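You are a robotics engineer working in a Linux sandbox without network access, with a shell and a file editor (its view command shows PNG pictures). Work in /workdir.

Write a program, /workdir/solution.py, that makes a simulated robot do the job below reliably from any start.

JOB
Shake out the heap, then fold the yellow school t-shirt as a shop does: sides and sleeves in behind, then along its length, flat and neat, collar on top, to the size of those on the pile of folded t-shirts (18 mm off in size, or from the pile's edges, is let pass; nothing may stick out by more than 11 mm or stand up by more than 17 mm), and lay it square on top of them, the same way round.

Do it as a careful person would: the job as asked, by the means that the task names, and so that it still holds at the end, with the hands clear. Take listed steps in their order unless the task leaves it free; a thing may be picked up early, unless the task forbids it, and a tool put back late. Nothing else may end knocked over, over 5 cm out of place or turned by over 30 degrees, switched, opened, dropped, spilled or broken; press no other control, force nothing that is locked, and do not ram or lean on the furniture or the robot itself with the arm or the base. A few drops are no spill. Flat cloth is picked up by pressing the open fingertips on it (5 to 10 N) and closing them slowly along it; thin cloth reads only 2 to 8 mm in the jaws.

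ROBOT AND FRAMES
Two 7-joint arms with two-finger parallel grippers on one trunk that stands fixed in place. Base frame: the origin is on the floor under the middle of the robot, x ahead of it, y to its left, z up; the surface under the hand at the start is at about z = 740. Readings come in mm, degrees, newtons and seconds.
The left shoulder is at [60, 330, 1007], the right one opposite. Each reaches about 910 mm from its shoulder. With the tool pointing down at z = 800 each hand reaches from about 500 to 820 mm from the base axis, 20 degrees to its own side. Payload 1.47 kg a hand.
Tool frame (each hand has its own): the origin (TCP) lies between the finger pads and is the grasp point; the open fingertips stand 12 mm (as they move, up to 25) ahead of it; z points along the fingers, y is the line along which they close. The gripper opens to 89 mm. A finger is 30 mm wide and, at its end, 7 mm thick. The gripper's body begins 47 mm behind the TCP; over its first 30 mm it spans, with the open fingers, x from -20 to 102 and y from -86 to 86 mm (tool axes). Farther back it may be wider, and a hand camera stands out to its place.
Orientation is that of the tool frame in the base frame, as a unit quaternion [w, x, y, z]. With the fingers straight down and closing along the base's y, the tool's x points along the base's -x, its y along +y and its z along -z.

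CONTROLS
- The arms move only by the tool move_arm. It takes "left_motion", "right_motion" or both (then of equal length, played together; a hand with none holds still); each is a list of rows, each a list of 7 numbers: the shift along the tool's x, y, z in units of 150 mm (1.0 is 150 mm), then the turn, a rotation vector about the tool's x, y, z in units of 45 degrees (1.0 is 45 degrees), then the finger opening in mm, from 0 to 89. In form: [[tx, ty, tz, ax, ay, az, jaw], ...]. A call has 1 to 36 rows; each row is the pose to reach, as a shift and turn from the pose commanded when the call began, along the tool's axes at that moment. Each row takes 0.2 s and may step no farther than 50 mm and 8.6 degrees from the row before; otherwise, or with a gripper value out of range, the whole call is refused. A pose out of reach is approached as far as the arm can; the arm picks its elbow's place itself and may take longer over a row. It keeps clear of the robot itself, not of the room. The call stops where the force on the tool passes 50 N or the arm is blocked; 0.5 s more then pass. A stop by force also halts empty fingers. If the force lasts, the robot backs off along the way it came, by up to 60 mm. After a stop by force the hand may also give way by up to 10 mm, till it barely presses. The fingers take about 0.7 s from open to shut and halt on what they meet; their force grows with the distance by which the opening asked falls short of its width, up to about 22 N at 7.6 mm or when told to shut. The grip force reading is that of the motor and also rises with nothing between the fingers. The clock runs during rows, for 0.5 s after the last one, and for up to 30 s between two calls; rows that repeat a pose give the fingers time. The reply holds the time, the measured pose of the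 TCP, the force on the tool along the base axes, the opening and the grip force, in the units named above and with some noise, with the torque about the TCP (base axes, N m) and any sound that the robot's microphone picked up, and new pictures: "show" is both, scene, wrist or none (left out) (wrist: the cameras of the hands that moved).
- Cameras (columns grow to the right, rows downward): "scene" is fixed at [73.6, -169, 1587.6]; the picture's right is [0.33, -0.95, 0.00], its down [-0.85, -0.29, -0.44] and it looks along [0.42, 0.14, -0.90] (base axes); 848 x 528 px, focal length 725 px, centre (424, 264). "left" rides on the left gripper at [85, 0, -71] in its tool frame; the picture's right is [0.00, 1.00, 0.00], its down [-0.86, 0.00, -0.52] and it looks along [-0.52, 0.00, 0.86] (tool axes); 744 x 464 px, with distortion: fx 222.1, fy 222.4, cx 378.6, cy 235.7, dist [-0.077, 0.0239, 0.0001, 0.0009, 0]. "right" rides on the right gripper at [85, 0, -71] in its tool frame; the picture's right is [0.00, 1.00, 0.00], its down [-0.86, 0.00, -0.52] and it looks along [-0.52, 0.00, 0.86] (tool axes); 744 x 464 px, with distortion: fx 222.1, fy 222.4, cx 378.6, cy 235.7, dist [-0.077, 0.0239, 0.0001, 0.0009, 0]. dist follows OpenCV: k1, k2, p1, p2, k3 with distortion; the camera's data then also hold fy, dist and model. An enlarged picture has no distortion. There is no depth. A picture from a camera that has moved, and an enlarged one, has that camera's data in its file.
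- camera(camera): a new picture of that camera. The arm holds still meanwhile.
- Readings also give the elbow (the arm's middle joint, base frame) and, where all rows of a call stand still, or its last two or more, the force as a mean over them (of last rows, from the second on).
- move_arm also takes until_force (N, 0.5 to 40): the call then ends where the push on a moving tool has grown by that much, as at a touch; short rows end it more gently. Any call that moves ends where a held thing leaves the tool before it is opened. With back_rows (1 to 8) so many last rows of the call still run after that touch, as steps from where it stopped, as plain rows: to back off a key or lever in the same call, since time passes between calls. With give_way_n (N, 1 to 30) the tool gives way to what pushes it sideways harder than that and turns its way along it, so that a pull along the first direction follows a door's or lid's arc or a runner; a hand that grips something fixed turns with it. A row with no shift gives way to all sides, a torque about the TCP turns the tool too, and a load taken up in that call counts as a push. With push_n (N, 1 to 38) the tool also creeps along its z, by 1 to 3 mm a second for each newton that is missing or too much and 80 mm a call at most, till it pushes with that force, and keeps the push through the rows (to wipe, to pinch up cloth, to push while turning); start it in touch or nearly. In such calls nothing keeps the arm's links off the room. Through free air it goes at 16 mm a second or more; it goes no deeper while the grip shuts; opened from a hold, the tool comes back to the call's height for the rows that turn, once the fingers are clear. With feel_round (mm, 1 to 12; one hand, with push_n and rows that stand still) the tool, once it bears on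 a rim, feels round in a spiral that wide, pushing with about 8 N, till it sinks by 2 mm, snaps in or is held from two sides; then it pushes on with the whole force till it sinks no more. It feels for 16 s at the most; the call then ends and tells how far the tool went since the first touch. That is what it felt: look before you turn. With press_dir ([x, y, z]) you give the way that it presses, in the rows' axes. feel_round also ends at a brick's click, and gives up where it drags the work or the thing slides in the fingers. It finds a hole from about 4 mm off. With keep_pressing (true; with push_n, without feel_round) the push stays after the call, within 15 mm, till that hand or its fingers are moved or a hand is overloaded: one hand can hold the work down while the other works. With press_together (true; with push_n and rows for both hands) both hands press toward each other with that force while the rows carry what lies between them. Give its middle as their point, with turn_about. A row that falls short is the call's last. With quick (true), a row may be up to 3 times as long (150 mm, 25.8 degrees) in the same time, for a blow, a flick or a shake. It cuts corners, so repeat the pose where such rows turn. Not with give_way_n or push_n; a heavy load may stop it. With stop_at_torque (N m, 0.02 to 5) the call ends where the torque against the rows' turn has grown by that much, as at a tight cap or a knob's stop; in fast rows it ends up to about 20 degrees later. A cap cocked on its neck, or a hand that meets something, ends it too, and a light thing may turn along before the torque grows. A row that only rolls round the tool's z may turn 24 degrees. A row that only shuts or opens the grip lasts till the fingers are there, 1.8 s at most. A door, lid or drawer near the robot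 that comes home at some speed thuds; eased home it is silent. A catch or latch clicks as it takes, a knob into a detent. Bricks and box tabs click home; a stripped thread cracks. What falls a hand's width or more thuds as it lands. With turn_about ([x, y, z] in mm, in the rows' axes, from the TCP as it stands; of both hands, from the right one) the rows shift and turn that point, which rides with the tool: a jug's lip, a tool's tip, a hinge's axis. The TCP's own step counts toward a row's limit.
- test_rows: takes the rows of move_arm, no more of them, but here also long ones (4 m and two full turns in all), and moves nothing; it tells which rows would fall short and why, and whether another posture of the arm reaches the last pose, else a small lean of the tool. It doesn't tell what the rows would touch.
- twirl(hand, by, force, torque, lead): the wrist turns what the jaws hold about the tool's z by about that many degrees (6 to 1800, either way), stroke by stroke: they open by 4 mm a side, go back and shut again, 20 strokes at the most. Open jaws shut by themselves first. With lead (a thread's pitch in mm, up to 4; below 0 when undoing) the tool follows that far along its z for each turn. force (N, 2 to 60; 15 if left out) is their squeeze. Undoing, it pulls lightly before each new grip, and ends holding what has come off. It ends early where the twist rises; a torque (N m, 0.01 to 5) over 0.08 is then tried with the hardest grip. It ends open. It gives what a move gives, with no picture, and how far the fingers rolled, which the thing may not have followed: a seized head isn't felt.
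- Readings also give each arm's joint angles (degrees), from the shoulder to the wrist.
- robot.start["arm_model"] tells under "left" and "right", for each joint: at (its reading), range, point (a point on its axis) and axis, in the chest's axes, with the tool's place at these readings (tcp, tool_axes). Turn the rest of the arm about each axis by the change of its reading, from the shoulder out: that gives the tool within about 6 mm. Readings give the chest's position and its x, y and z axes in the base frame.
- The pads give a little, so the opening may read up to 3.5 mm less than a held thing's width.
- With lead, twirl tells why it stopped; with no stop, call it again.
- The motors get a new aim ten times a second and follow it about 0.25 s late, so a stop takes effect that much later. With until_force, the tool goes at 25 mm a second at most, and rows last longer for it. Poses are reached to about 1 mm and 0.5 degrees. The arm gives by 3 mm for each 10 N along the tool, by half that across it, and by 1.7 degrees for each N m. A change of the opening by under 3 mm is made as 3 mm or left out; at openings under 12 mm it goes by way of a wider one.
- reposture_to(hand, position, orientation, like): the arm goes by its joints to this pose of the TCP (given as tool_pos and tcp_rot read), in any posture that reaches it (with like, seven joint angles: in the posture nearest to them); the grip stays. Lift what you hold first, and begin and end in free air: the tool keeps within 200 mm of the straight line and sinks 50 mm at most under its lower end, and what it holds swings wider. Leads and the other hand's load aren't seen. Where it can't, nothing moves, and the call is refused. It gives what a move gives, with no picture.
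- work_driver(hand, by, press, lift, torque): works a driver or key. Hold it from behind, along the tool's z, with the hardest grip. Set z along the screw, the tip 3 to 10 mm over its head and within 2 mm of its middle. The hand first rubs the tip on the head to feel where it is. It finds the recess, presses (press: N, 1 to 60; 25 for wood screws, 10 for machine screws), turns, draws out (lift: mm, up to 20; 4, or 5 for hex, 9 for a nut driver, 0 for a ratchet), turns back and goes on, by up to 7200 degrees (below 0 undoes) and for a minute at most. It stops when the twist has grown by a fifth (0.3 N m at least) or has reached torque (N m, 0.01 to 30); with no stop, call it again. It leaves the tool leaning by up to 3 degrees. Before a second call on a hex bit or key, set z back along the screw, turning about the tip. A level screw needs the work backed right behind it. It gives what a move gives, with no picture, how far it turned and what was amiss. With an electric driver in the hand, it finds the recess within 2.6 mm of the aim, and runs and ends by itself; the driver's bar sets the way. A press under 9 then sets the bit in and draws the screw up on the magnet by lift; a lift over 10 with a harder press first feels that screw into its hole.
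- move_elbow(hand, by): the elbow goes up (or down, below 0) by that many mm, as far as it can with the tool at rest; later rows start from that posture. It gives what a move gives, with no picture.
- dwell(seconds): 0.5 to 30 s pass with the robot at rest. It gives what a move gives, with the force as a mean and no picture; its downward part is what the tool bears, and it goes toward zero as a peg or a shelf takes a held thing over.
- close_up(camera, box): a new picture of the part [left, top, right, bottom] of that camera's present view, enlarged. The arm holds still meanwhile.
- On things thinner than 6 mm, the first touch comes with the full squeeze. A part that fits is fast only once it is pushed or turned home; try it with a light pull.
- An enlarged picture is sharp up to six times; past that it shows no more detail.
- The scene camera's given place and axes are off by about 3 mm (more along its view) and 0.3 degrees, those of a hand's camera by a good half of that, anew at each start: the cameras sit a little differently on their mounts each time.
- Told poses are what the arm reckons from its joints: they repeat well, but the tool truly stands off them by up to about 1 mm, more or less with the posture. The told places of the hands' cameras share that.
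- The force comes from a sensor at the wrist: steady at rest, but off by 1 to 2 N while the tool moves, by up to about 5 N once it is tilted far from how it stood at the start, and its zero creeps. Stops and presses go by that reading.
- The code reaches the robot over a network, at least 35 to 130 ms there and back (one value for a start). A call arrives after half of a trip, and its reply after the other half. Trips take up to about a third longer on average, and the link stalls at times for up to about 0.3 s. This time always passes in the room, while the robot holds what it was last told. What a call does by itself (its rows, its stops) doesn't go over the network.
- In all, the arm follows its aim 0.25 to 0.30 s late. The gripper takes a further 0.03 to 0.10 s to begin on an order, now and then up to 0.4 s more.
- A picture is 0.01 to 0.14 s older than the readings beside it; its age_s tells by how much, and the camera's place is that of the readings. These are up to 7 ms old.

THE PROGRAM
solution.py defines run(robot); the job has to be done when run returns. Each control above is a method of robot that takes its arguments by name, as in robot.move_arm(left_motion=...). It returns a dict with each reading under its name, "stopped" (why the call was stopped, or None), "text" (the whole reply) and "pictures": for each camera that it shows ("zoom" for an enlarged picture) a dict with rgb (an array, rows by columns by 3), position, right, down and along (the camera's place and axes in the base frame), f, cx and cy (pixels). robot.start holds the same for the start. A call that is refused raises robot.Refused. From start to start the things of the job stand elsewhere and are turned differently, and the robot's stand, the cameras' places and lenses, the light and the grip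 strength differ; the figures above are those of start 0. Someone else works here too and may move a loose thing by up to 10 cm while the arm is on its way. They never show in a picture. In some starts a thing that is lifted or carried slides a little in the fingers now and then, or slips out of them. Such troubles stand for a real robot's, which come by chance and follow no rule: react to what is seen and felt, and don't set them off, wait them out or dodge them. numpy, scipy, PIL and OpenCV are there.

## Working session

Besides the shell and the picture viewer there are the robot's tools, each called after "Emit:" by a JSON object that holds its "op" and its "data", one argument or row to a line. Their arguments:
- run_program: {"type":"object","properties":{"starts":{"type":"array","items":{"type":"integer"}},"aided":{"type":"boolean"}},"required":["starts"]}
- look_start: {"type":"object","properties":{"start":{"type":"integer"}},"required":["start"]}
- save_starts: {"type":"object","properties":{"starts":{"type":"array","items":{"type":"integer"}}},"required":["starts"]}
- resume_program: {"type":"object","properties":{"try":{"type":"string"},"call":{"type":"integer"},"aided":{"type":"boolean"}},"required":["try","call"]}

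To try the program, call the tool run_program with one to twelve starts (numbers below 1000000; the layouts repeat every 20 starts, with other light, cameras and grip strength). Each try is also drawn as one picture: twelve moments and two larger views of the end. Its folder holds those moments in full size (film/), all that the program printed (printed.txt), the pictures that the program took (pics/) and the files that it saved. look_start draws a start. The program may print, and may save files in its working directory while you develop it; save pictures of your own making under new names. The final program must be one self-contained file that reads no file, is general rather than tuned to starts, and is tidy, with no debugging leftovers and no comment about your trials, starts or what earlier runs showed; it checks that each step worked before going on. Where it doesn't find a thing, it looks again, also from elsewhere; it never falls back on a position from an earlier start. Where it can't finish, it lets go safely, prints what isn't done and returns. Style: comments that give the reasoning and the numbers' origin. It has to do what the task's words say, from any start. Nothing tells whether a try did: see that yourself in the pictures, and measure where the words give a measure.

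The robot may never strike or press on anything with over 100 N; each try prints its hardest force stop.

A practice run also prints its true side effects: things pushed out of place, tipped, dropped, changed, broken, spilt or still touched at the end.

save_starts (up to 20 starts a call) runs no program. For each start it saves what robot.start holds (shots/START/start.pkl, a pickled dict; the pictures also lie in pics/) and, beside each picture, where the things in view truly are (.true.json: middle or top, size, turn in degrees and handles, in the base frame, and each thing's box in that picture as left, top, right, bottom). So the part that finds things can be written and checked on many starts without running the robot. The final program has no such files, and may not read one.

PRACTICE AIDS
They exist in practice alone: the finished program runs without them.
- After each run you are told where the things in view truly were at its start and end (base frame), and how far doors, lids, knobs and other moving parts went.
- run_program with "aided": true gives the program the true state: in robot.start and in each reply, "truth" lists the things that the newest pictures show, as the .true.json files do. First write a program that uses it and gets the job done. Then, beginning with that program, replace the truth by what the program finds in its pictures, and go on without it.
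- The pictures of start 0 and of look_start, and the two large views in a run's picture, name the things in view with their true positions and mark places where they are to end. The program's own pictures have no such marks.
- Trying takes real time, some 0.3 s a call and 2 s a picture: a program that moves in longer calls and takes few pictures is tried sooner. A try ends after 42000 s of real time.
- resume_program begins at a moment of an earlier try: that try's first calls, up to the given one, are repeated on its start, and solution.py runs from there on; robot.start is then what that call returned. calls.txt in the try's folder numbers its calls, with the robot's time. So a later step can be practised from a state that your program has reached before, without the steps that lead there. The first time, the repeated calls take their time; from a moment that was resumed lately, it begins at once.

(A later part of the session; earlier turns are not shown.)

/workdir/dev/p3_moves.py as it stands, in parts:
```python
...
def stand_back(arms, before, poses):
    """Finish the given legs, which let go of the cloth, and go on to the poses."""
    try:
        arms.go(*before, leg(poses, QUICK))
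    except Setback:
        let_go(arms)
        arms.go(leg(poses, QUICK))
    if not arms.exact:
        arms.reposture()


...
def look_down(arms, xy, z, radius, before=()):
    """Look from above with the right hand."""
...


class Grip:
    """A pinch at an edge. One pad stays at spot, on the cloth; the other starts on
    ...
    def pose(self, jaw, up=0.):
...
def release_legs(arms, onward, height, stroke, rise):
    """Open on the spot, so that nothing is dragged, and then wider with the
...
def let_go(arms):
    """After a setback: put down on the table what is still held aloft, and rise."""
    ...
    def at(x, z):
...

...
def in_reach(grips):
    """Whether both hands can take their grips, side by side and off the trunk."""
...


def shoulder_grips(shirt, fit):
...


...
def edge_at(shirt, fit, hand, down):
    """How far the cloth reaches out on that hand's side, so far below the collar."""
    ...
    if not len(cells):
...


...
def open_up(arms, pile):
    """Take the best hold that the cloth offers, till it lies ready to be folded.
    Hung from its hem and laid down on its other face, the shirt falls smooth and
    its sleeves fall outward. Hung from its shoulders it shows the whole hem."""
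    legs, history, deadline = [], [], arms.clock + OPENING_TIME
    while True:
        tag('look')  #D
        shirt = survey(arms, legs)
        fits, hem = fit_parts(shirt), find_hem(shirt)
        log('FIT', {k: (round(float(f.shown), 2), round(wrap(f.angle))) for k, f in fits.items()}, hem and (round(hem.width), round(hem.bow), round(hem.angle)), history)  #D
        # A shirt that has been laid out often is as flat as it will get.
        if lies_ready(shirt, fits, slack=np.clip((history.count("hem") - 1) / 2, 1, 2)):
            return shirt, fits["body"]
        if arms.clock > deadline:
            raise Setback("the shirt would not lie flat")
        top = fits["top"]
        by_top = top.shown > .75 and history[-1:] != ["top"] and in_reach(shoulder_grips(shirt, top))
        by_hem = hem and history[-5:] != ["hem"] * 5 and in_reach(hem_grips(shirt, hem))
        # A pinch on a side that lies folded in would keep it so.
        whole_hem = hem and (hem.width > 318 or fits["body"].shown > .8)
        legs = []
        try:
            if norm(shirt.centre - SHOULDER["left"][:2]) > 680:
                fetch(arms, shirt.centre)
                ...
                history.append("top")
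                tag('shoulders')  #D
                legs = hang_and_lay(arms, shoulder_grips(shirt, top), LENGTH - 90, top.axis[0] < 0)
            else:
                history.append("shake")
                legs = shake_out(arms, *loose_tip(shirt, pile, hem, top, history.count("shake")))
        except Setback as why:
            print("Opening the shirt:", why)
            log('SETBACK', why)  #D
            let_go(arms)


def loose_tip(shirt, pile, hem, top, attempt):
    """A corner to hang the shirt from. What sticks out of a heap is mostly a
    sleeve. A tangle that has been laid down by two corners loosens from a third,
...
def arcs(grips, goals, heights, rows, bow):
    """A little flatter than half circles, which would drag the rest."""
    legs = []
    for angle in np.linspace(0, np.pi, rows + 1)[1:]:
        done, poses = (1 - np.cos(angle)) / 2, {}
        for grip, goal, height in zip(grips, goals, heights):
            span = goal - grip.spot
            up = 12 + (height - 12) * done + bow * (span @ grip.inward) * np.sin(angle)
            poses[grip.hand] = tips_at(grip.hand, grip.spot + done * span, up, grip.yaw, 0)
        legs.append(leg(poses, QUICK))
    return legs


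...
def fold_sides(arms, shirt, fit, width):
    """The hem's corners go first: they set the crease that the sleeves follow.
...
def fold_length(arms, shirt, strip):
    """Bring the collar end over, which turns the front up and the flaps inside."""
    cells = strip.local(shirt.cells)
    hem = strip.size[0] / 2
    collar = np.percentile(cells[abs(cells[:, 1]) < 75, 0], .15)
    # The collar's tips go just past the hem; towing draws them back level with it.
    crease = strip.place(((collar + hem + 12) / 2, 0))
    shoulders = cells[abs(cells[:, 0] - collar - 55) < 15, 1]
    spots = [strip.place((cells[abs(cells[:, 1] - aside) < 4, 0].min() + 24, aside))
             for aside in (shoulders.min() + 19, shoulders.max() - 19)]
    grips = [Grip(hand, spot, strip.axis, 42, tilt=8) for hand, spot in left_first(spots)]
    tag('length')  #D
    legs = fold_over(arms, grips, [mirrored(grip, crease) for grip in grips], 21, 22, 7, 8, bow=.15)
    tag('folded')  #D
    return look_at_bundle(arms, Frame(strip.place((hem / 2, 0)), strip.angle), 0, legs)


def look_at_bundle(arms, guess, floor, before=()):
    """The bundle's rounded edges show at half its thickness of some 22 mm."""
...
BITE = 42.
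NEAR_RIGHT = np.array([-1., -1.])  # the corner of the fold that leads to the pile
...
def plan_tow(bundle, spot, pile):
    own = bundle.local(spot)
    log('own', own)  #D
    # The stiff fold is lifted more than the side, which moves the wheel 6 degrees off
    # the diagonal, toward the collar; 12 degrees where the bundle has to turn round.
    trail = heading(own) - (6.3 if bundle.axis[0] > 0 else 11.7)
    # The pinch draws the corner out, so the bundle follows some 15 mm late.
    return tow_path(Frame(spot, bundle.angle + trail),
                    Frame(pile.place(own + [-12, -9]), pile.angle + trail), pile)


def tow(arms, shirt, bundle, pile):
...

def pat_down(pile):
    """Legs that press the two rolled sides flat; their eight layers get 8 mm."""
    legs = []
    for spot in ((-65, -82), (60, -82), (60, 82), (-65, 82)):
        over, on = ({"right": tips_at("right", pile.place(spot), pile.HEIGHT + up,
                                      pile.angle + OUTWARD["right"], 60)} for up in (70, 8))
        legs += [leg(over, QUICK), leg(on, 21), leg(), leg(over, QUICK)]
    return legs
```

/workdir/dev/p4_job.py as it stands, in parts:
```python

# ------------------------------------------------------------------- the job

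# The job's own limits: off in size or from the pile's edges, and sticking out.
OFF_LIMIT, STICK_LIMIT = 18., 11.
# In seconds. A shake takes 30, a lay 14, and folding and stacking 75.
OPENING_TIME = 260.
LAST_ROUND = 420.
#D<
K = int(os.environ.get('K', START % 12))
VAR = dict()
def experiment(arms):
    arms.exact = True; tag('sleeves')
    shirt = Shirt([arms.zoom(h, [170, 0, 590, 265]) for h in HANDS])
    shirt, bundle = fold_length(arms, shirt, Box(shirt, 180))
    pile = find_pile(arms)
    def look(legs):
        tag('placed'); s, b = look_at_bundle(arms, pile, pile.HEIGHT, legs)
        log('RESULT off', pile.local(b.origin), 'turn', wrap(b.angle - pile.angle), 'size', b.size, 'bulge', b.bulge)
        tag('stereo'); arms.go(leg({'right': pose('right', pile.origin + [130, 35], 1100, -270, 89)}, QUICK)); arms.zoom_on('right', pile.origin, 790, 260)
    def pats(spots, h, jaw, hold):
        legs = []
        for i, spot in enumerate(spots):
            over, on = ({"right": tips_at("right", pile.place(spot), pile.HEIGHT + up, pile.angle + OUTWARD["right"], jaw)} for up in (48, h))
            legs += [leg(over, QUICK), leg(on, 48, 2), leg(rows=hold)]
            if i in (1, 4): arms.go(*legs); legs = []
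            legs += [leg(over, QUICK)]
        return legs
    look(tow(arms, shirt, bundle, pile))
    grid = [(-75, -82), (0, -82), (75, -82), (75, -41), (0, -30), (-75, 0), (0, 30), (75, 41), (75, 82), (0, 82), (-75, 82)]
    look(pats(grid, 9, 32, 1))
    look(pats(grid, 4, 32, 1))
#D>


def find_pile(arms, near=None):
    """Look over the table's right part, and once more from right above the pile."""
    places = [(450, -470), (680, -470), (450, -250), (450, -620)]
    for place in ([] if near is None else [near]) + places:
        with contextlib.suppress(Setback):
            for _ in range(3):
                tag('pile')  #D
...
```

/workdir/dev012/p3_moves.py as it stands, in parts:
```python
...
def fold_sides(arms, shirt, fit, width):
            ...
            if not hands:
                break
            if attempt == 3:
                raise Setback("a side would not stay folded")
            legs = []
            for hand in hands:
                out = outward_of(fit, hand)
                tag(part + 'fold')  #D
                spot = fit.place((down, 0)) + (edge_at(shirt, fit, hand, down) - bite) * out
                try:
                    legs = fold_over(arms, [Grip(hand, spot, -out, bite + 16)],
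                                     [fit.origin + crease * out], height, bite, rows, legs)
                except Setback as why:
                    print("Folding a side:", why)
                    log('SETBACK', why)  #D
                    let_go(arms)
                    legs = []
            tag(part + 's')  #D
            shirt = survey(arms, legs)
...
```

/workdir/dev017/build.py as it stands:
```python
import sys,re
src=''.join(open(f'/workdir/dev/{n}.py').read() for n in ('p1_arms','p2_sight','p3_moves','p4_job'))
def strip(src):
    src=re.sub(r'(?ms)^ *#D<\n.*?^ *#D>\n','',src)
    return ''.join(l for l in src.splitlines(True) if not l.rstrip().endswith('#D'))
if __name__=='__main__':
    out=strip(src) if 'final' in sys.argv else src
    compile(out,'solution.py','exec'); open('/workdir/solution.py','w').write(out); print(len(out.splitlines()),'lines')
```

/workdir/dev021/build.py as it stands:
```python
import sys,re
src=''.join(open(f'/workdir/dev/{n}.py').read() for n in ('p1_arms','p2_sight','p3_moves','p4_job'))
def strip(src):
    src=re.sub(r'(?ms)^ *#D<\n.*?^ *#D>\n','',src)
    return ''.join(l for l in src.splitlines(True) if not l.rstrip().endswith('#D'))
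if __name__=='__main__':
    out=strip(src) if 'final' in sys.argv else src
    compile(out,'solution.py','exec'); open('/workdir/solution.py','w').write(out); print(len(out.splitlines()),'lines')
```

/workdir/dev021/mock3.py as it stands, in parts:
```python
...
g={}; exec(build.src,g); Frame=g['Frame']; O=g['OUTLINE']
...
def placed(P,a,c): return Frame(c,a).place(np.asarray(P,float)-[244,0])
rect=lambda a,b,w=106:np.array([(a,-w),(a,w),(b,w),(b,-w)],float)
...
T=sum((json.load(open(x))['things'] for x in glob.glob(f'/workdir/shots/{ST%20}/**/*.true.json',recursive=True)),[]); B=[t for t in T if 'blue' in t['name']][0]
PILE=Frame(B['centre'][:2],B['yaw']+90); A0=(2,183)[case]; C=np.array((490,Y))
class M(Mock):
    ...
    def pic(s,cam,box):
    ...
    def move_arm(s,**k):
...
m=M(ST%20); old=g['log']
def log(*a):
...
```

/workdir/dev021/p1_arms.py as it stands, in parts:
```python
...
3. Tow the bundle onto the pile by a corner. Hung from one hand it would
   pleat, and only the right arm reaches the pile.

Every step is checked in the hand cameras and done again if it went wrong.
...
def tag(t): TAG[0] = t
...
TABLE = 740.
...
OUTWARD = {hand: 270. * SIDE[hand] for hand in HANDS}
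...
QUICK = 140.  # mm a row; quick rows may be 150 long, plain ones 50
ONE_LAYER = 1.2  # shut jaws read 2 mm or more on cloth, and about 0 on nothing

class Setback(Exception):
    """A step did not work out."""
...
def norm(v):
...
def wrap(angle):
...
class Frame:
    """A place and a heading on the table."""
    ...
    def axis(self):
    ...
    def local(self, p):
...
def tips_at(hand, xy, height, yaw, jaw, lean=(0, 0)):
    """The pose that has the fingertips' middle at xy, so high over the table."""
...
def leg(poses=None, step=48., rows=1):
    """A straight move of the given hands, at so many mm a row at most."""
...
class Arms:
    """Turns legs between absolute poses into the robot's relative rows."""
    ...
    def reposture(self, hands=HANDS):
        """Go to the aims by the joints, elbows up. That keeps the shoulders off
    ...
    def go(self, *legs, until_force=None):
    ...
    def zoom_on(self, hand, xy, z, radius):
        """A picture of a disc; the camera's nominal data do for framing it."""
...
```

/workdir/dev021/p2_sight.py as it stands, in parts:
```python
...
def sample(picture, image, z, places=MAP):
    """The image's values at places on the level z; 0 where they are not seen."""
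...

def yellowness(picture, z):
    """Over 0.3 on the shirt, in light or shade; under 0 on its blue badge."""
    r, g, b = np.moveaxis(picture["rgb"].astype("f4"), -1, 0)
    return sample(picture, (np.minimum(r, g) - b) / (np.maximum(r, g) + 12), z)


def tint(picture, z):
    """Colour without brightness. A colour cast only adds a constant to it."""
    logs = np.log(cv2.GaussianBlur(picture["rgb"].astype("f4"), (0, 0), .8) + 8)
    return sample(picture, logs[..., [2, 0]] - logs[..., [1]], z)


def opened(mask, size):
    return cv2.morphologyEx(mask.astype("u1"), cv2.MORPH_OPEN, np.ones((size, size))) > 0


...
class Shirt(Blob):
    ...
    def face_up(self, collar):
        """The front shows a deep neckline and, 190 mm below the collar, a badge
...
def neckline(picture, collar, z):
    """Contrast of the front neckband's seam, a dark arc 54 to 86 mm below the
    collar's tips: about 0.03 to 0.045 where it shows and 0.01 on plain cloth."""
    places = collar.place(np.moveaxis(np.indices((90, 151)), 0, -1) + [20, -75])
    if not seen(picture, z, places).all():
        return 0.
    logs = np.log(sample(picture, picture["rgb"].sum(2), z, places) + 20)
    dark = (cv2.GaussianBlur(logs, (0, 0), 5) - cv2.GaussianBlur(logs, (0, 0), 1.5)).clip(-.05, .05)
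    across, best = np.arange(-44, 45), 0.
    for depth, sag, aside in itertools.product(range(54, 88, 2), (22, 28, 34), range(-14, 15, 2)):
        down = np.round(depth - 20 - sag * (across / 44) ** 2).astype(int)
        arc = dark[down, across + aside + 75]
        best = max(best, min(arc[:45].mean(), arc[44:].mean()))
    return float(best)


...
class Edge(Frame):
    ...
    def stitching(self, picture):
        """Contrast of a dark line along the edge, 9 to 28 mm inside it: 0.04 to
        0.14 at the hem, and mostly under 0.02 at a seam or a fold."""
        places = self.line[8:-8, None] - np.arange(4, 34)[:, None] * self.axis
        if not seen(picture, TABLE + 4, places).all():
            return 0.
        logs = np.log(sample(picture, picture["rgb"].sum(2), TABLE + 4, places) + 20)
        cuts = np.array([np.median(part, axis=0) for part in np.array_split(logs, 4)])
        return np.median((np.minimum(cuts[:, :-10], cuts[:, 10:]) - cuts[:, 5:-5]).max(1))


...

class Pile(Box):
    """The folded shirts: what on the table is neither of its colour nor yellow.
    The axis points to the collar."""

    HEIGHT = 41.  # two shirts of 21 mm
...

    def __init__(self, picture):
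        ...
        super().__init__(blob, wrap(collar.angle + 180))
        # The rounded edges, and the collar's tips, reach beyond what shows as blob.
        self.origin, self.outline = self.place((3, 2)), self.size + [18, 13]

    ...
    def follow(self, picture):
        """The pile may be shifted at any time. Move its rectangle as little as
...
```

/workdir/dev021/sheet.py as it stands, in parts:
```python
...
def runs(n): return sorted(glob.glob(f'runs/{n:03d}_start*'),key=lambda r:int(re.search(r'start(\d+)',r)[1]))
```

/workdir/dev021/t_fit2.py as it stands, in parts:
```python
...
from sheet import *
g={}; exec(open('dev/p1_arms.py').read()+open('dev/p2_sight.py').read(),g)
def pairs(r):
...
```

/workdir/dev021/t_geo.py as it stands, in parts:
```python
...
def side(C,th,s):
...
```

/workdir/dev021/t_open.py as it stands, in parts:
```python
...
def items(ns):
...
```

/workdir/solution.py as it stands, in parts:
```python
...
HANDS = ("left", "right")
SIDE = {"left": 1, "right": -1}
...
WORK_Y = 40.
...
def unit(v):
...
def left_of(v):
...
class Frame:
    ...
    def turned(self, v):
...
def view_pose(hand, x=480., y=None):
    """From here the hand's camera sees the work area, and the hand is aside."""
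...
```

```bash
cd /workdir; python - <<'E'
def sub(p,*pairs):
    s=open(p).read()
    for a,b in pairs:
        assert s.count(a)==1,(p,a,s.count(a)); s=s.replace(a,b)
    open(p,'w').write(s)

sub('dev/p1_arms.py',
('''   pleat, and only the right arm reaches the pile.
''','''   pleat, and only the right arm reaches the pile. Pat it flat there.
'''),
('''                leg(''','''                leg(''') if False else ('''ONE_LAYER = 1.2  # shut''','''ONE_LAYER = 1.2  # shut'''))

sub('dev/p2_sight.py',
('''        # The rounded edges, and the collar's tips, reach beyond what shows as blob.
''','''        # Measured against a folded shirt's full outline, the blob is 18 by 13 mm
        # small, and its middle is 3 by 2 mm off.
'''),
('''def opened(mask, size):''','''def blurred(image, sigma):
    return cv2.GaussianBlur(image, (0, 0), sigma)


def opened(mask, size):'''),
('''    logs = np.log(cv2.GaussianBlur(picture["rgb"].astype("f4"), (0, 0), .8) + 8)''','''    logs = np.log(blurred(picture["rgb"].astype("f4"), .8) + 8)'''),
('''    logs = np.log(sample(picture, picture["rgb"].sum(2), z, places) + 20)
    dark = (cv2.GaussianBlur(logs, (0, 0), 5) - cv2.GaussianBlur(logs, (0, 0), 1.5)).clip(-.05, .05)
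''','''    logs = brightness(picture, z, places)
    dark = (blurred(logs, 5) - blurred(logs, 1.5)).clip(-.05, .05)
'''),
('''        logs = np.log(sample(picture, picture["rgb"].sum(2), TABLE + 4, places) + 20)
''','''        logs = brightness(picture, TABLE + 4, places)
'''),
('''def yellowness(picture, z):''','''def brightness(picture, z, places):
    """As a logarithm, so that contrasts do not depend on the light."""
    return np.log(sample(picture, picture["rgb"].sum(2), z, places) + 20)


def yellowness(picture, z):'''),
('''class Pile(Box):''','''def highest_place(pictures, box, floor):
    """Where the cloth in a box stands highest, and by how much over the median of
    its top. A place lies on the level at which two views show the same grain."""
    half = (box.size / 2 - 6).astype(int)
    places = box.place(np.moveaxis(np.indices(2 * half), 0, -1) - half)

    def grain(picture, height):
        logs = brightness(picture, floor + height, places)
        fine = blurred(logs, 1.3) - blurred(logs, 4)
        return fine / np.sqrt(blurred(fine ** 2, 3) + 1e-6)

    levels = np.arange(60)
    match = np.array([blurred(grain(pictures[0], h) * grain(pictures[1], h), 6) for h in levels])
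    heights = match.argmax(0)
    # An edge along the line between the views matches on all levels: leave it out.
    rival = np.where(abs(levels[:, None, None] - heights) > 9, match, -1).max(0)
    sure = opened(match.max(0) - rival > .25, 7)
    if sure.mean() < .1:
        raise Setback("the folded shirt's height cannot be seen")
    peak = np.argsort(heights[sure])[int(.99 * sure.sum())]
    return places[sure][peak], heights[sure][peak] - np.median(heights[sure])


class Pile(Box):'''))

sub('dev/p3_moves.py',
('''        arms.go(*before, leg(poses, QUICK))
    except Setback:
        let_go(arms)
        arms.go(leg(poses, QUICK))
''','''        arms.go(*before, leg(poses, QUICK), leg())
    except Setback:
        let_go(arms)
        arms.go(leg(poses, QUICK), leg())
'''),
('''    """Finish the given legs, which let go of the cloth, and go on to the poses."""''','''    """Finish the given legs, which let go of the cloth, and come to rest at the poses."""'''),
('''    """A little flatter than half circles, which would drag the rest."""''','''    """Half ellipses, bow times as high as long. Half circles would drag the rest."""'''),
('''    tag('length')  #D
''','''    tag('length')  #D
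    # The arc is low: if this half stood upright, the sleeves would swing out of it.
'''),
('''pile.place(own + [-12, -9])''','''pile.place(own + [-14, -9])'''),
('''(6.3 if bundle.axis[0] > 0 else 11.7)''','''(6.3 if bundle.axis[0] > 0 else 11.5)'''),
('''    legs, history, deadline = [], [], arms.clock + OPENING_TIME
    while True:
''','''    legs, history, deadline = [], [], arms.clock + OPENING_TIME
    for moves_left in reversed(range(20)):
'''),
('''        if arms.clock > deadline:
            raise Setback("the shirt would not lie flat")
''','''        if arms.clock > deadline or not moves_left:
            break
'''),
('''            log('SETBACK', why)  #D
            let_go(arms)


def loose_tip''','''            log('SETBACK', why)  #D
            let_go(arms)
    raise Setback("the shirt would not lie flat")


def loose_tip'''))
s=open('dev/p3_moves.py').read()
s=s[:s.index('def pat_down(')]+'''# A pat flattens only what is near the pads. These go round the rolled sides and
# the collar, and then over the sleeves in the middle.
PATS = np.array([(-75, -82), (0, -82), (75, -82), (85, -48), (95, 0), (85, 48),
                 (75, 82), (0, 82), (-75, 82), (-75, 0), (0, 30), (0, -30)])


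def pat_down(pile, spots):
    """Legs that press the cloth at these spots of the pile. The eight layers are
    left 9 mm, which takes about 4 N; more does not make them flatter."""
    legs = []
    for spot in spots:
        over, on = ({"right": tips_at("right", pile.place(spot), pile.HEIGHT + up,
                                      pile.angle + OUTWARD["right"], 32)} for up in (48, 9))
        legs += [leg(over, QUICK), leg(on, rows=2), leg(), leg(over, QUICK)]
    return legs + [leg({"right": legs[-1][0]["right"] + [0, 0, 60, 0, 0, 0, 0]}, QUICK)]
'''
open('dev/p3_moves.py','w').write(s)

open('dev/p4_job.py','w').write('''

# ------------------------------------------------------------------- the job

# The job's own limits: off in size or from the pile's edges, sticking out, standing up.
OFF_LIMIT, STICK_LIMIT, STAND_LIMIT = 18., 11., 17.
# In seconds. A shake takes 30, a lay 14, and folding and stacking 90.
OPENING_TIME = 260.
LAST_ROUND = 440.
# numpy raises the last two where a measure is taken of cloth that is not there.
TROUBLE = (Setback, ValueError, IndexError)


def find_pile(arms, near=None):
    """Look over the table's right part, and once more from right above the pile."""
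    places = [(450, -470), (680, -470), (450, -250), (450, -620)]
    for place in ([] if near is None else [near]) + places:
        with contextlib.suppress(*TROUBLE):
            for _ in range(3):
                tag('pile')  #D
                pile = Pile(look_down(arms, place, Pile.LEVEL, 300))
                if pile.whole and norm(pile.origin - place) < 130:
                    return pile
                place = pile.origin
    raise Setback("the pile was not found")


def check_bundle(shirt, bundle, pile):
    if abs(bundle.size - pile.outline).max() > OFF_LIMIT:
        raise Setback("the folded shirt measures {:.0f} by {:.0f} mm".format(*bundle.size))
    if bundle.bulge > STICK_LIMIT:
        raise Setback(f"a part of the folded shirt sticks out by {bundle.bulge:.0f} mm")
    if not shirt.face_up(Frame(bundle.place((bundle.size[0] / 2, 0)), bundle.angle + 180)):
        raise Setback("the collar is not on top")


def flatten(arms, pile, legs):
    """Pat the stacked shirt, and once more where it is still near the limit."""
    spots = PATS
    for _ in range(2):
        tag('placed')  #D
        shirt, bundle = look_at_bundle(arms, pile, pile.HEIGHT, legs + pat_down(pile, spots))
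        # From 130 mm aside, a millimetre of height shifts the grain by almost half of one.
        aside = arms.at("right", arms.aim["right"][:2] + [130, 25])
        arms.go(leg({"right": aside}), leg(rows=2))
        tag('stereo')  #D
        views = [*shirt.pictures, arms.zoom_on("right", pile.origin, shirt.z, 260)]
        place, rise = highest_place(views, bundle, TABLE + pile.HEIGHT)
        if rise < STAND_LIMIT - 4:
            break
        # One pad and then the other comes down on the place; they are 40 mm apart.
        legs, spots = [], (pile.local(place) + [[20, 0], [-20, 0]]).clip(-95, 95)
    return shirt, bundle, rise


def stack(arms, shirt, bundle, pile):
    shirt, bundle, rise = flatten(arms, pile, tow(arms, shirt, bundle, pile))
    pile.follow(shirt.pictures[0])
    rim = pile.local(shirt.rim)
    # Both the middle of each edge and its outermost point count.
    ends = np.array([pile.local(bundle.origin) + k * bundle.size / 2 for k in (-1, 1)])
    off = abs(abs(np.vstack([ends, rim.min(0), rim.max(0)])) - pile.outline / 2).max()
    log('RESULT off', pile.local(bundle.origin), 'turn', wrap(bundle.angle - pile.angle), 'size', bundle.size, 'bulge', bundle.bulge, 'edges', off, 'rise', rise, 'extent', rim.min(0), rim.max(0), 'pile', pile.outline)  #D
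    print("On the pile of {:.0f} by {:.0f} mm: {:.0f} by {:.0f}, off its edges by {:.0f}, sticks "
          "out by {:.0f}, stands up by {:.0f}.".format(*pile.outline, *bundle.size, off,
                                                      bundle.bulge, rise))
    check_bundle(shirt, bundle, pile)
    if off > OFF_LIMIT:
        raise Setback("the folded shirt does not lie square on the pile")
    if rise > STAND_LIMIT:
        raise Setback("the folded shirt does not lie flat")


def job(arms):
    """A fold that misses a limit is shaken out and done afresh, while time lasts."""
    arms.reposture()
    pile = find_pile(arms)
    for rounds_left in reversed(range(5)):
        try:
            shirt, fit = open_up(arms, pile)
            shirt, strip = fold_sides(arms, shirt, fit, pile.outline[1])
            shirt, bundle = fold_length(arms, shirt, strip)
            if rounds_left and arms.clock < LAST_ROUND:  # later, a poor fold is stacked anyway
                check_bundle(shirt, bundle, pile)
            pile = find_pile(arms, pile.origin)
            stack(arms, shirt, bundle, pile)
            return
        except TROUBLE as why:
            if not rounds_left or arms.clock > LAST_ROUND:
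                raise
            print("Beginning again:", why)
            log('AGAIN', why)  #D
            let_go(arms)


def run(robot):
    arms = Arms(robot)
    try:
        job(arms)
        print("Done: the shirt lies folded on the pile.")
    except TROUBLE as why:
        print("Not done:", why)
        let_go(arms)
''')
E
python dev/build.py final; awk 'length>100{print FILENAME":"NR": "length": "$0}' solution.py; cat dev/mock3.py
```

```text
1313 lines
solution.py:562: 102:             sides = [pair[1][abs(pair[1][:, 1] - at[1]) < 14] for pair, at in zip(edges, (low, high))]
solution.py:687: 102:     stand_back(arms, before, {"right": pose("right", np.add(xy, [0, 10]), 1100, OUTWARD["right"], 89),
solution.py:771: 103:             poses[hand] = tips_at(hand, tips[:2] + direction * distance, height + up, q[3], 34, q[4:6])
solution.py:795: 102:                 leg({hand: np.r_[q[:2], max(q[2], 950), q[3:6], 50] for hand, q in arms.aim.items()}))
solution.py:959: 101:     arms.go(leg({"right": grip.pose(grip.jaw, 170)}, QUICK), leg({"right": grip.pose(grip.jaw, 75)}))
solution.py:983: 101:         by_top = top.shown > .75 and history[-1:] != ["top"] and in_reach(shoulder_grips(shirt, top))
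solution.py:1045: 104:     parked = {hand: view_pose(hand, y=WORK_Y + 370 * SIDE[hand]) for hand in HANDS if hand not in hands}
solution.py:1065: 109:     return Grip(hand, fit.place((down, 0)) + (edge_at(shirt, fit, hand, down) - bite) * out, -out, bite + 16)
solution.py:1149: 107:         slope = 6 * (t - t ** 2) * (knee - first) + (3 * t ** 2 - 4 * t + 1) * a + (3 * t ** 2 - 2 * t) * b
solution.py:1151: 101:         angles = np.unwrap(np.r_[np.degrees(np.arctan2(slope[:, 1], slope[:, 0])), bend], period=360)
solution.py:1179: 117:     corner = shirt.rim[np.argmax(shirt.rim @ out - .3 * abs((shirt.rim - bundle.corner(NEAR_RIGHT)) @ left_of(out)))]
solution.py:1198: 102:     return release_legs(arms, {"right": unit(pile.turned(NEAR_RIGHT))}, pile.HEIGHT + 14, BITE - 6, 7)
"""Dry run with canned shirt outlines drawn into the cameras."""
import sys,os; sys.path.insert(0,'/workdir/dev')
from mock import *
import cv2, build
g={}; exec(build.src,g); Frame=g['Frame']; O=g['OUTLINE']
case=int(os.environ.get('CASE',0)); ST=int(os.environ.get('ST',0)); Y=g['WORK_Y']
def placed(P,a,c): return Frame(c,a).place(np.asarray(P,float)-[244,0])
rect=lambda a,b,w=106:np.array([(a,-w),(a,w),(b,w),(b,-w)],float)
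disc=np.array([(165+37*np.cos(a),37*np.sin(a)) for a in np.linspace(0,6.2,20)])
import json,glob
T=sum((json.load(open(x))['things'] for x in glob.glob(f'/workdir/shots/{ST%20}/**/*.true.json',recursive=True)),[]); B=[t for t in T if 'blue' in t['name']][0]
PILE=Frame(B['centre'][:2],B['yaw']+90); A0=(2,183)[case]; C=np.array((490,Y))
class M(Mock):
    looks=0; n=0; tow=None
    def scene(s):
        t=g['TAG'][0]; badge=None; z=743; s.stitch=None
        if t=='look':
            k=s.looks//2; s.looks+=1
            if k==0: poly=placed(rect(130,330,100),40,(420,-70))
            elif k==1:
                poly=placed([(122,269),(47,150),(11,70),(0,59),(12,0),(0,-59),(11,-70),(47,-150),(122,-269),(218,-211),(208,-179),(487,-176)],138,(390,Y))
                if case==0: badge=placed(disc,138,(390,Y))
            elif k==2: poly=placed([(122,269),(218,211),(208,179),(487,176),(487,-176),(208,-179),(218,-211),(122,-269)],A0-7,((465,545)[case],Y)); s.stitch=placed([(472,176),(472,-176)],A0-7,((465,545)[case],Y))
            else: poly=placed(O,A0,C)
        elif t=='tail': poly=np.array([(420,490),(480,200),(450,-100),(360,200)],float)
        elif t=='hems': poly=placed([(12,0),(0,59),(47,150),(150,255),(240,195),(240,170),(370,108),(488,106),(488,-106),(370,-108),(240,-170),(240,-195),(150,-255),(47,-150),(0,-59)],A0,C)
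        elif t in('sleeves','pairs','pairfold','sleevefold','length'): poly=placed(rect(3,488),A0,C)
        elif t in('unstroked','folded','stereo','pile') and s.looks and not s.tow: poly=placed(rect(250,488),A0,C); z=751
        elif t=='arrived': s.tow=1; poly=placed(rect(125,363),0,PILE.origin); z=751
        elif s.tow: poly=placed(rect(125,363),PILE.angle+3,PILE.origin+[12,5]); z=792
        else: poly=placed(rect(130,330,100),40,(420,-70))
        return poly,badge,z
    def pic(s,cam,box):
        w,x,y,z=s.st[cam+'_tcp_rot']; R=Rot.from_quat([x,y,z,w]).as_matrix()
        p=dict(position=np.array(s.st[cam+'_tool_pos'])+R@[85,0,-71],right=R@[0,1,0],down=R@[-.856,0,-.517],along=R@[-.517,0,.856])
        k=744/(box[2]-box[0]); p.update(f=222*k,cx=(378-box[0])*k,cy=(236-box[1])*k); H=int((box[3]-box[1])*k)
        im=np.zeros((H,744,3),'u1'); im[:]=(110,140,160)
        def pts(P,z): u,v=g['project'](p,np.c_[P,np.full(len(P),z)]); return np.c_[u,v].clip(-9999,9999).round().astype('i4')
        cv2.fillPoly(im,[pts(PILE.place(rect(-118,110,102)-[0,3]),772)],(50,90,180))
        a=np.arange(-44,45.); cv2.polylines(im,[pts(PILE.place(np.c_[115-70+28*(a/44)**2,a]),779)],False,(40,75,150),2)
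        poly,badge,z=s.scene(); cv2.fillPoly(im,[pts(poly,z)],(230,200,40))
        if s.stitch is not None: cv2.polylines(im,[pts(s.stitch,z)],False,(170,140,30),2)
        if badge is not None: cv2.fillPoly(im,[pts(badge,z)],(50,70,180))
        p['rgb']=im; return p
    def close_up(s,camera,box): return dict(s.st,pictures={'zoom':s.pic(camera,box)},truth=None)
    def reposture_to(s,hand,position,orientation,like):
        s.st[hand+'_tool_pos']=position; s.st[hand+'_tcp_rot']=orientation; s.st['clock']+=1.5; return dict(s.st)
    def move_arm(s,**k):
        s.st['stopped']=None; return super().move_arm(**k)
m=M(ST%20); old=g['log']
def log(*a):
    if a[0]=='planned': m.mid=a[1:]
    if not os.environ.get('Q') or a[0] in os.environ['Q'].split(',') or 'Trace' in str(a[0]): old(*a)
g['log']=log; g['run'](m); print('clock',round(m.st['clock']))
```

```bash
cd /workdir; python - <<'E'
def sub(p,*pairs):
    s=open(p).read()
    for a,b in pairs:
        assert s.count(a)==1,(p,a,s.count(a)); s=s.replace(a,b)
    open(p,'w').write(s)
sub('dev/p2_sight.py',
('''            sides = [pair[1][abs(pair[1][:, 1] - at[1]) < 14] for pair, at in zip(edges, (low, high))]
''','''            sides = [side[abs(side[:, 1] - at[1]) < 14] for (_, side), at in zip(edges, (low, high))]
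'''.replace("for (_, side), at in zip(edges, (low, high))]","\n                     for (_, side), at in zip(edges, (low, high))]").replace("< 14] \n","< 14]\n")))
sub('dev/p3_moves.py',
('''    stand_back(arms, before, {"right": pose("right", np.add(xy, [0, 10]), 1100, OUTWARD["right"], 89),
                              "left": view_pose("left", y=450)})
''','''    above = pose("right", np.add(xy, [0, 10]), 1100, OUTWARD["right"], 89)
    stand_back(arms, before, {"right": above, "left": view_pose("left", y=450)})
'''),
('''            poses[hand] = tips_at(hand, tips[:2] + direction * distance, height + up, q[3], 34, q[4:6])
''','''            xy = tips[:2] + direction * distance
            poses[hand] = tips_at(hand, xy, height + up, q[3], 34, q[4:6])
'''),
('''                leg({hand: np.r_[q[:2], max(q[2], 950), q[3:6], 50] for hand, q in arms.aim.items()}))
''','''                leg({h: np.r_[q[:2], max(q[2], 950), q[3:6], 50] for h, q in arms.aim.items()}))
'''),
('''    arms.go(leg({"right": grip.pose(grip.jaw, 170)}, QUICK), leg({"right": grip.pose(grip.jaw, 75)}))
''','''    arms.go(leg({"right": grip.pose(grip.jaw, 170)}, QUICK),
            leg({"right": grip.pose(grip.jaw, 75)}))
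'''),
('''        by_top = top.shown > .75 and history[-1:] != ["top"] and in_reach(shoulder_grips(shirt, top))
''','''        by_top = (top.shown > .75 and history[-1:] != ["top"]
                  and in_reach(shoulder_grips(shirt, top)))
'''),
('''    parked = {hand: view_pose(hand, y=WORK_Y + 370 * SIDE[hand]) for hand in HANDS if hand not in hands}
''','''    parked = {h: view_pose(h, y=WORK_Y + 370 * SIDE[h]) for h in HANDS if h not in hands}
'''),
('''    return Grip(hand, fit.place((down, 0)) + (edge_at(shirt, fit, hand, down) - bite) * out, -out, bite + 16)
''','''    spot = fit.place((down, 0)) + (edge_at(shirt, fit, hand, down) - bite) * out
    return Grip(hand, spot, -out, bite + 16)
'''),
('''        slope = 6 * (t - t ** 2) * (knee - first) + (3 * t ** 2 - 4 * t + 1) * a + (3 * t ** 2 - 2 * t) * b
''','''        slope = (6 * (t - t ** 2) * (knee - first)
                 + (3 * t ** 2 - 4 * t + 1) * a + (3 * t ** 2 - 2 * t) * b)
'''),
('''        angles = np.unwrap(np.r_[np.degrees(np.arctan2(slope[:, 1], slope[:, 0])), bend], period=360)
''','''        angles = np.unwrap(np.r_[np.degrees(np.arctan2(*slope.T[::-1])), bend], period=360)
'''),
('''    corner = shirt.rim[np.argmax(shirt.rim @ out - .3 * abs((shirt.rim - bundle.corner(NEAR_RIGHT)) @ left_of(out)))]
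''','''    aside = abs((shirt.rim - bundle.corner(NEAR_RIGHT)) @ left_of(out))
    corner = shirt.rim[np.argmax(shirt.rim @ out - .3 * aside)]
'''),
('''    return release_legs(arms, {"right": unit(pile.turned(NEAR_RIGHT))}, pile.HEIGHT + 14, BITE - 6, 7)
''','''    onward = {"right": unit(pile.turned(NEAR_RIGHT))}
    return release_legs(arms, onward, pile.HEIGHT + 14, BITE - 6, 7)
'''))
s=open('dev/mock3.py').read()
s=s.replace("poly=placed(rect(250,488),A0,C); z=751","poly=placed(rect(250,488),A0,C); z=751; badge=placed(disc+[135,0],A0,C)")
s=s.replace("elif s.tow: poly=placed(rect(125,363),PILE.angle+3,PILE.origin+[12,5]); z=792","elif s.tow: poly=placed(rect(125,363),PILE.angle+3,PILE.origin+[4,5]); z=792; badge=placed(disc+[8,0],PILE.angle+3,PILE.origin)")
s=s.replace("        p['rgb']=im;","""        if s.tow:
            rs=np.random.RandomState(0); P=rs.uniform(-95,95,(2500,2)); Z=800+float(os.environ.get('HUMP',0))*np.exp(-((P-[30,20])**2).sum(1)/1800)
            u,v=g['project'](p,np.c_[PILE.place(P),Z]); d=np.ones(im.shape[:2],'f4'); d[v.round().astype(int).clip(0,H-1),u.round().astype(int).clip(0,743)]=0; im=(im*cv2.GaussianBlur(d,(0,0),1.)[...,None]).astype('u1')
        p['rgb']=im;""")
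s=s.replace("s.st['stopped']=None; return super().move_arm(**k)","s.st['stopped']=None; r=super().move_arm(**k)\n        for h in ('left','right'):\n            if r[h+'_opening']==4: r[h+'_opening']=6\n        return r")
open('dev/mock3.py','w').write(s)
E
python dev/build.py final; awk 'length>100{print FILENAME":"NR": "length": "$0}' solution.py; for c in 0 1; do CASE=$c ST=3 Q=TOW,SETBACK,AGAIN,RESULT python dev/mock3.py | tail -5 | cut -c1-200; done; HUMP=22 CASE=1 ST=9 Q=TOW,SETBACK,AGAIN,RESULT python dev/mock3.py | head -8 | cut -c1-200
```

```text
1321 lines
AGAIN nothing of that colour is in sight
Beginning again: nothing of that colour is in sight
AGAIN nothing of that colour is in sight
Not done: nothing of that colour is in sight
clock 296
AGAIN nothing of that colour is in sight
Beginning again: nothing of that colour is in sight
AGAIN nothing of that colour is in sight
Not done: nothing of that colour is in sight
clock 297
TOW 26 800 800 steer 42 stretch 0 entry 61 run 957
TOW 26 800 800 steer 42 stretch 0 entry 61 run 957
On the pile of 247 by 218 mm: 238 by 212, off its edges by 13, sticks out by 1, stands up by 19.
Beginning again: the folded shirt does not lie flat
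AGAIN the folded shirt does not lie flat
Beginning again: nothing of that colour is in sight
AGAIN nothing of that colour is in sight
Beginning again: nothing of that colour is in sight
```

```bash
cd /workdir; for c in 0 1; do CASE=$c ST=3 Q=TOW,SETBACK,AGAIN,RESULT,FACE python dev/mock3.py | head -9 | cut -c1-200; done
```

```text
TOW 42 320 620 steer 45 stretch 0 entry 50 run 599
TOW 42 320 620 steer 45 stretch 0 entry 50 run 599
On the pile of 246 by 218 mm: 239 by 213, off its edges by 12, sticks out by 1, stands up by 19.
Beginning again: the folded shirt does not lie flat
AGAIN the folded shirt does not lie flat
Beginning again: nothing of that colour is in sight
AGAIN nothing of that colour is in sight
Beginning again: nothing of that colour is in sight
AGAIN nothing of that colour is in sight
TOW 34 620 800 steer 45 stretch 0 entry 50 run 841
TOW 34 620 800 steer 45 stretch 0 entry 50 run 841
On the pile of 246 by 218 mm: 239 by 213, off its edges by 12, sticks out by 1, stands up by 19.
Beginning again: the folded shirt does not lie flat
AGAIN the folded shirt does not lie flat
Beginning again: nothing of that colour is in sight
AGAIN nothing of that colour is in sight
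Beginning again: nothing of that colour is in sight
AGAIN nothing of that colour is in sight
```

```bash
cd /workdir; cat > dev/t_relief3.py <<'E'
import sys; sys.path.insert(0,'/workdir/dev')
from t_open import *
for n in map(int,sys.argv[1:]):
  for r in runs(n):
    T=open(r+'/log.txt').read(); m=re.findall(r'BLUE .*\] (\S+)',T); tops=re.findall(r'SNAP placed .* top (\S+)',T)
    for fs,top in zip(zip(sorted(glob.glob(r+'/z_*_placed_right.png')),sorted(glob.glob(r+'/z_*_stereo_right.png'))),tops):
        P=[pic(f) for f in fs]; sh=g['Shirt'](P[:1],792); b=g['Box'](sh,float(m[-1])); pl,rise=g['highest_place'](P,b,781.)
        print(r[-2:],'true-22:',round(float(top)-803),'est',round(rise),b.local(pl).round().astype(int),end=' | ')
E
python dev/t_relief3.py 17 21 22; echo; sed -i 's/P=rs.uniform(-95,95,(2500,2))/P=rs.uniform(-1,1,(3500,2))*[119,106]+[4,5]/; s/Z=800+float/Z=792+float/' dev/mock3.py; for h in 0 22; do HUMP=$h CASE=1 ST=3 Q=TOW,SETBACK,AGAIN python dev/mock3.py | sed -n 3,4p | cut -c1-200; done
```

```text
72 true-22: 20 est 19 [-73 100] | 73 true-22: 9 est 11 [-39 -82] | 74 true-22: 12 est 7 [-94  63] | 75 true-22: 14 est 13 [-57  66] | 76 true-22: 22 est 18 [-31 103] | 77 true-22: 18 est 13 [-62  68] | 78 true-22: 19 est 18 [-56 105] | 79 true-22: 22 est 21 [-76 101] | 80 true-22: 13 est 13 [-56  86] | 81 true-22: 15 est 12 [-38  76] | 82 true-22: 16 est 15 [ -9 -83] | 83 true-22: 23 est 20 [-67  72] | 84 true-22: 15 est 16 [78 56] | 85 true-22: 13 est 10 [79 80] | 86 true-22: 10 est 8 [-23  92] | 87 true-22: 11 est 8 [ 59 -80] | 89 true-22: 10 est 13 [-40  30] | 90 true-22: 7 est 6 [11 11] | 91 true-22: 11 est 10 [-54  83] | 92 true-22: 13 est 13 [66 34] | 93 true-22: 12 est 12 [-43  -5] | 94 true-22: 8 est 8 [-14 -19] | 72 true-22: 8 est 7 [-69  82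] | 72 true-22: 6 est 5 [59 63] | 72 true-22: 6 est 4 [  1 -98] | 
On the pile of 246 by 218 mm: 239 by 213, off its edges by 12, sticks out by 1, stands up by 1.
Done: the shirt lies folded on the pile.
On the pile of 246 by 218 mm: 239 by 213, off its edges by 12, sticks out by 1, stands up by 19.
Beginning again: the folded shirt does not lie flat
```

```bash
cd /workdir; python - <<'E'
def sub(p,*pairs):
    s=open(p).read()
    for a,b in pairs:
        assert s.count(a)==1,(p,a,s.count(a)); s=s.replace(a,b)
    open(p,'w').write(s)
sub('dev/p2_sight.py',
('''    peak = np.argsort(heights[sure])[int(.99 * sure.sum())]
    return places[sure][peak], heights[sure][peak] - np.median(heights[sure])
''','''    # The highest hundredth may be false matches; a hump rises 2 mm more within it.
    peak = np.argsort(heights[sure])[int(.99 * sure.sum())]
    return places[sure][peak], heights[sure][peak] + 2 - np.median(heights[sure])
'''))
sub('dev/p4_job.py',("STAND_LIMIT - 4","STAND_LIMIT - 3"))
E
python dev/build.py final; python - <<'E'
import ast,builtins,re
src=open('/workdir/solution.py').read(); t=ast.parse(src)
defined=set(dir(builtins))
for n in ast.walk(t):
    if isinstance(n,(ast.FunctionDef,ast.ClassDef)): defined.add(n.name)
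    if isinstance(n,ast.Name) and isinstance(n.ctx,ast.Store): defined.add(n.id)
    if isinstance(n,ast.arg): defined.add(n.arg)
    if isinstance(n,ast.alias): defined.add((n.asname or n.name).split('.')[0])
    if isinstance(n,ast.ExceptHandler) and n.name: defined.add(n.name)
used={n.id for n in ast.walk(t) if isinstance(n,ast.Name) and isinstance(n.ctx,ast.Load)}
attrs={n.attr for n in ast.walk(t) if isinstance(n,ast.Attribute) and isinstance(n.ctx,ast.Load)}
print('undefined',used-defined); print('unused',sorted(x for x in defined-set(dir(builtins))-used-attrs))
print([l for l in src.split('\n') if re.search(r'truth|open\(|#D|VAR|log\(|tag\(|trial|\brun \d|start \d',l) and 'np.log(' not in l])
E
sed -n 1,45p solution.py; sed -n '/^def arcs/,/^def side_grip/p' solution.py; sed -n '/^# -* towing/,/^def tow_path/p' solution.py
```

```text
1322 lines
undefined set()
unused ['_']
[]
"""Shake out a heaped t-shirt, fold it as a shop does and lay it on the pile.

1. Open it: hang it from a corner, take the opposite corner too and lay it
   down; then take it by the shoulders, and last by the hem, till it lies flat
   on its face.
2. Fold the sides and sleeves onto its back, then the collar end over the hem.
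3. Tow the bundle onto the pile by a corner. Hung from one hand it would
   pleat, and only the right arm reaches the pile. Pat it flat there.

Every step is checked in the hand cameras and done again if it went wrong.
Lengths are in mm, angles in degrees and places in the base frame.
"""
import contextlib
import itertools

import cv2
import numpy as np
from scipy.spatial import cKDTree
from scipy.spatial.transform import Rotation

HANDS = ("left", "right")
SIDE = {"left": 1, "right": -1}
SHOULDER = {hand: np.array([60., 330. * SIDE[hand], 1007.]) for hand in HANDS}
TABLE = 740.
TABLE_LOW, TABLE_HIGH = np.array([200., -780.]), np.array([900., 420.])
# The shirt is worked on along this line: within reach of both hands, and with
# its 540 mm span clear of the pile and of the table's left edge.
WORK_Y = 40.
# With these yaws the hand cameras stand outward, so that they cannot meet.
OUTWARD = {hand: 270. * SIDE[hand] for hand in HANDS}
FINGERS_DOWN = np.diag([-1., 1., -1.])
QUICK = 140.  # mm a row; quick rows may be 150 long, plain ones 50
ONE_LAYER = 1.2  # shut jaws read 2 mm or more on cloth, and about 0 on nothing


class Setback(Exception):
    """A step did not work out."""


# ------------------------------------------------------------------ geometry

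def norm(v):
    return np.linalg.norm(v, axis=-1)


def arcs(grips, goals, heights, rows, bow):
    """Half ellipses, bow times as high as long. Half circles would drag the rest."""
    legs = []
    for angle in np.linspace(0, np.pi, rows + 1)[1:]:
        done, poses = (1 - np.cos(angle)) / 2, {}
        for grip, goal, height in zip(grips, goals, heights):
            span = goal - grip.spot
            up = 12 + (height - 12) * done + bow * (span @ grip.inward) * np.sin(angle)
            poses[grip.hand] = tips_at(grip.hand, grip.spot + done * span, up, grip.yaw, 0)
        legs.append(leg(poses, QUICK))
    return legs


def fold_over(arms, grips, goals, height, stroke, rise, rows, before=(), bow=.42):
    """Carry each grip over in an arc and lay it down at its goal."""
    hands = [grip.hand for grip in grips]
    parked = {h: view_pose(h, y=WORK_Y + 370 * SIDE[h]) for h in HANDS if h not in hands}
    heights = [height] * len(grips)
    pinch(arms, grips, before, parked, lambda: arcs(grips, goals, heights, rows, bow))
    arms.go(*arcs(grips, goals, heights, rows, bow))
    arms.check_hold(hands)
    return release_legs(arms, {grip.hand: grip.inward for grip in grips}, height, stroke, rise)


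def side_grip(shirt, fit, hand, part):
# -------------------------------------------------------------------- towing

# Pulled by a corner, the bundle trails as if on a wheel this far behind the grip.
WHEELBASE = 95.
BITE = 42.
NEAR_RIGHT = np.array([-1., -1.])  # the corner of the fold that leads to the pile


def tow_path(start, goal, pile):
```

```bash
cd /workdir; sed -i 's/^BITE = 42\.$/BITE = 42.  # from the corner; so deep, the pinch takes all the layers/' dev/p3_moves.py; python dev/build.py final; CASE=0 ST=13 Q=SETBACK,AGAIN python dev/mock3.py | tail -3; rm -rf dev023; cp -r dev dev023; cp solution.py dev023/solution_final.py; md5sum solution.py
```

```text
1322 lines
On the pile of 247 by 218 mm: 239 by 213, off its edges by 14, sticks out by 1, stands up by 3.
Done: the shirt lies folded on the pile.
clock 124
e6424abdd6be2a9d83b76acd24974468  solution.py
```

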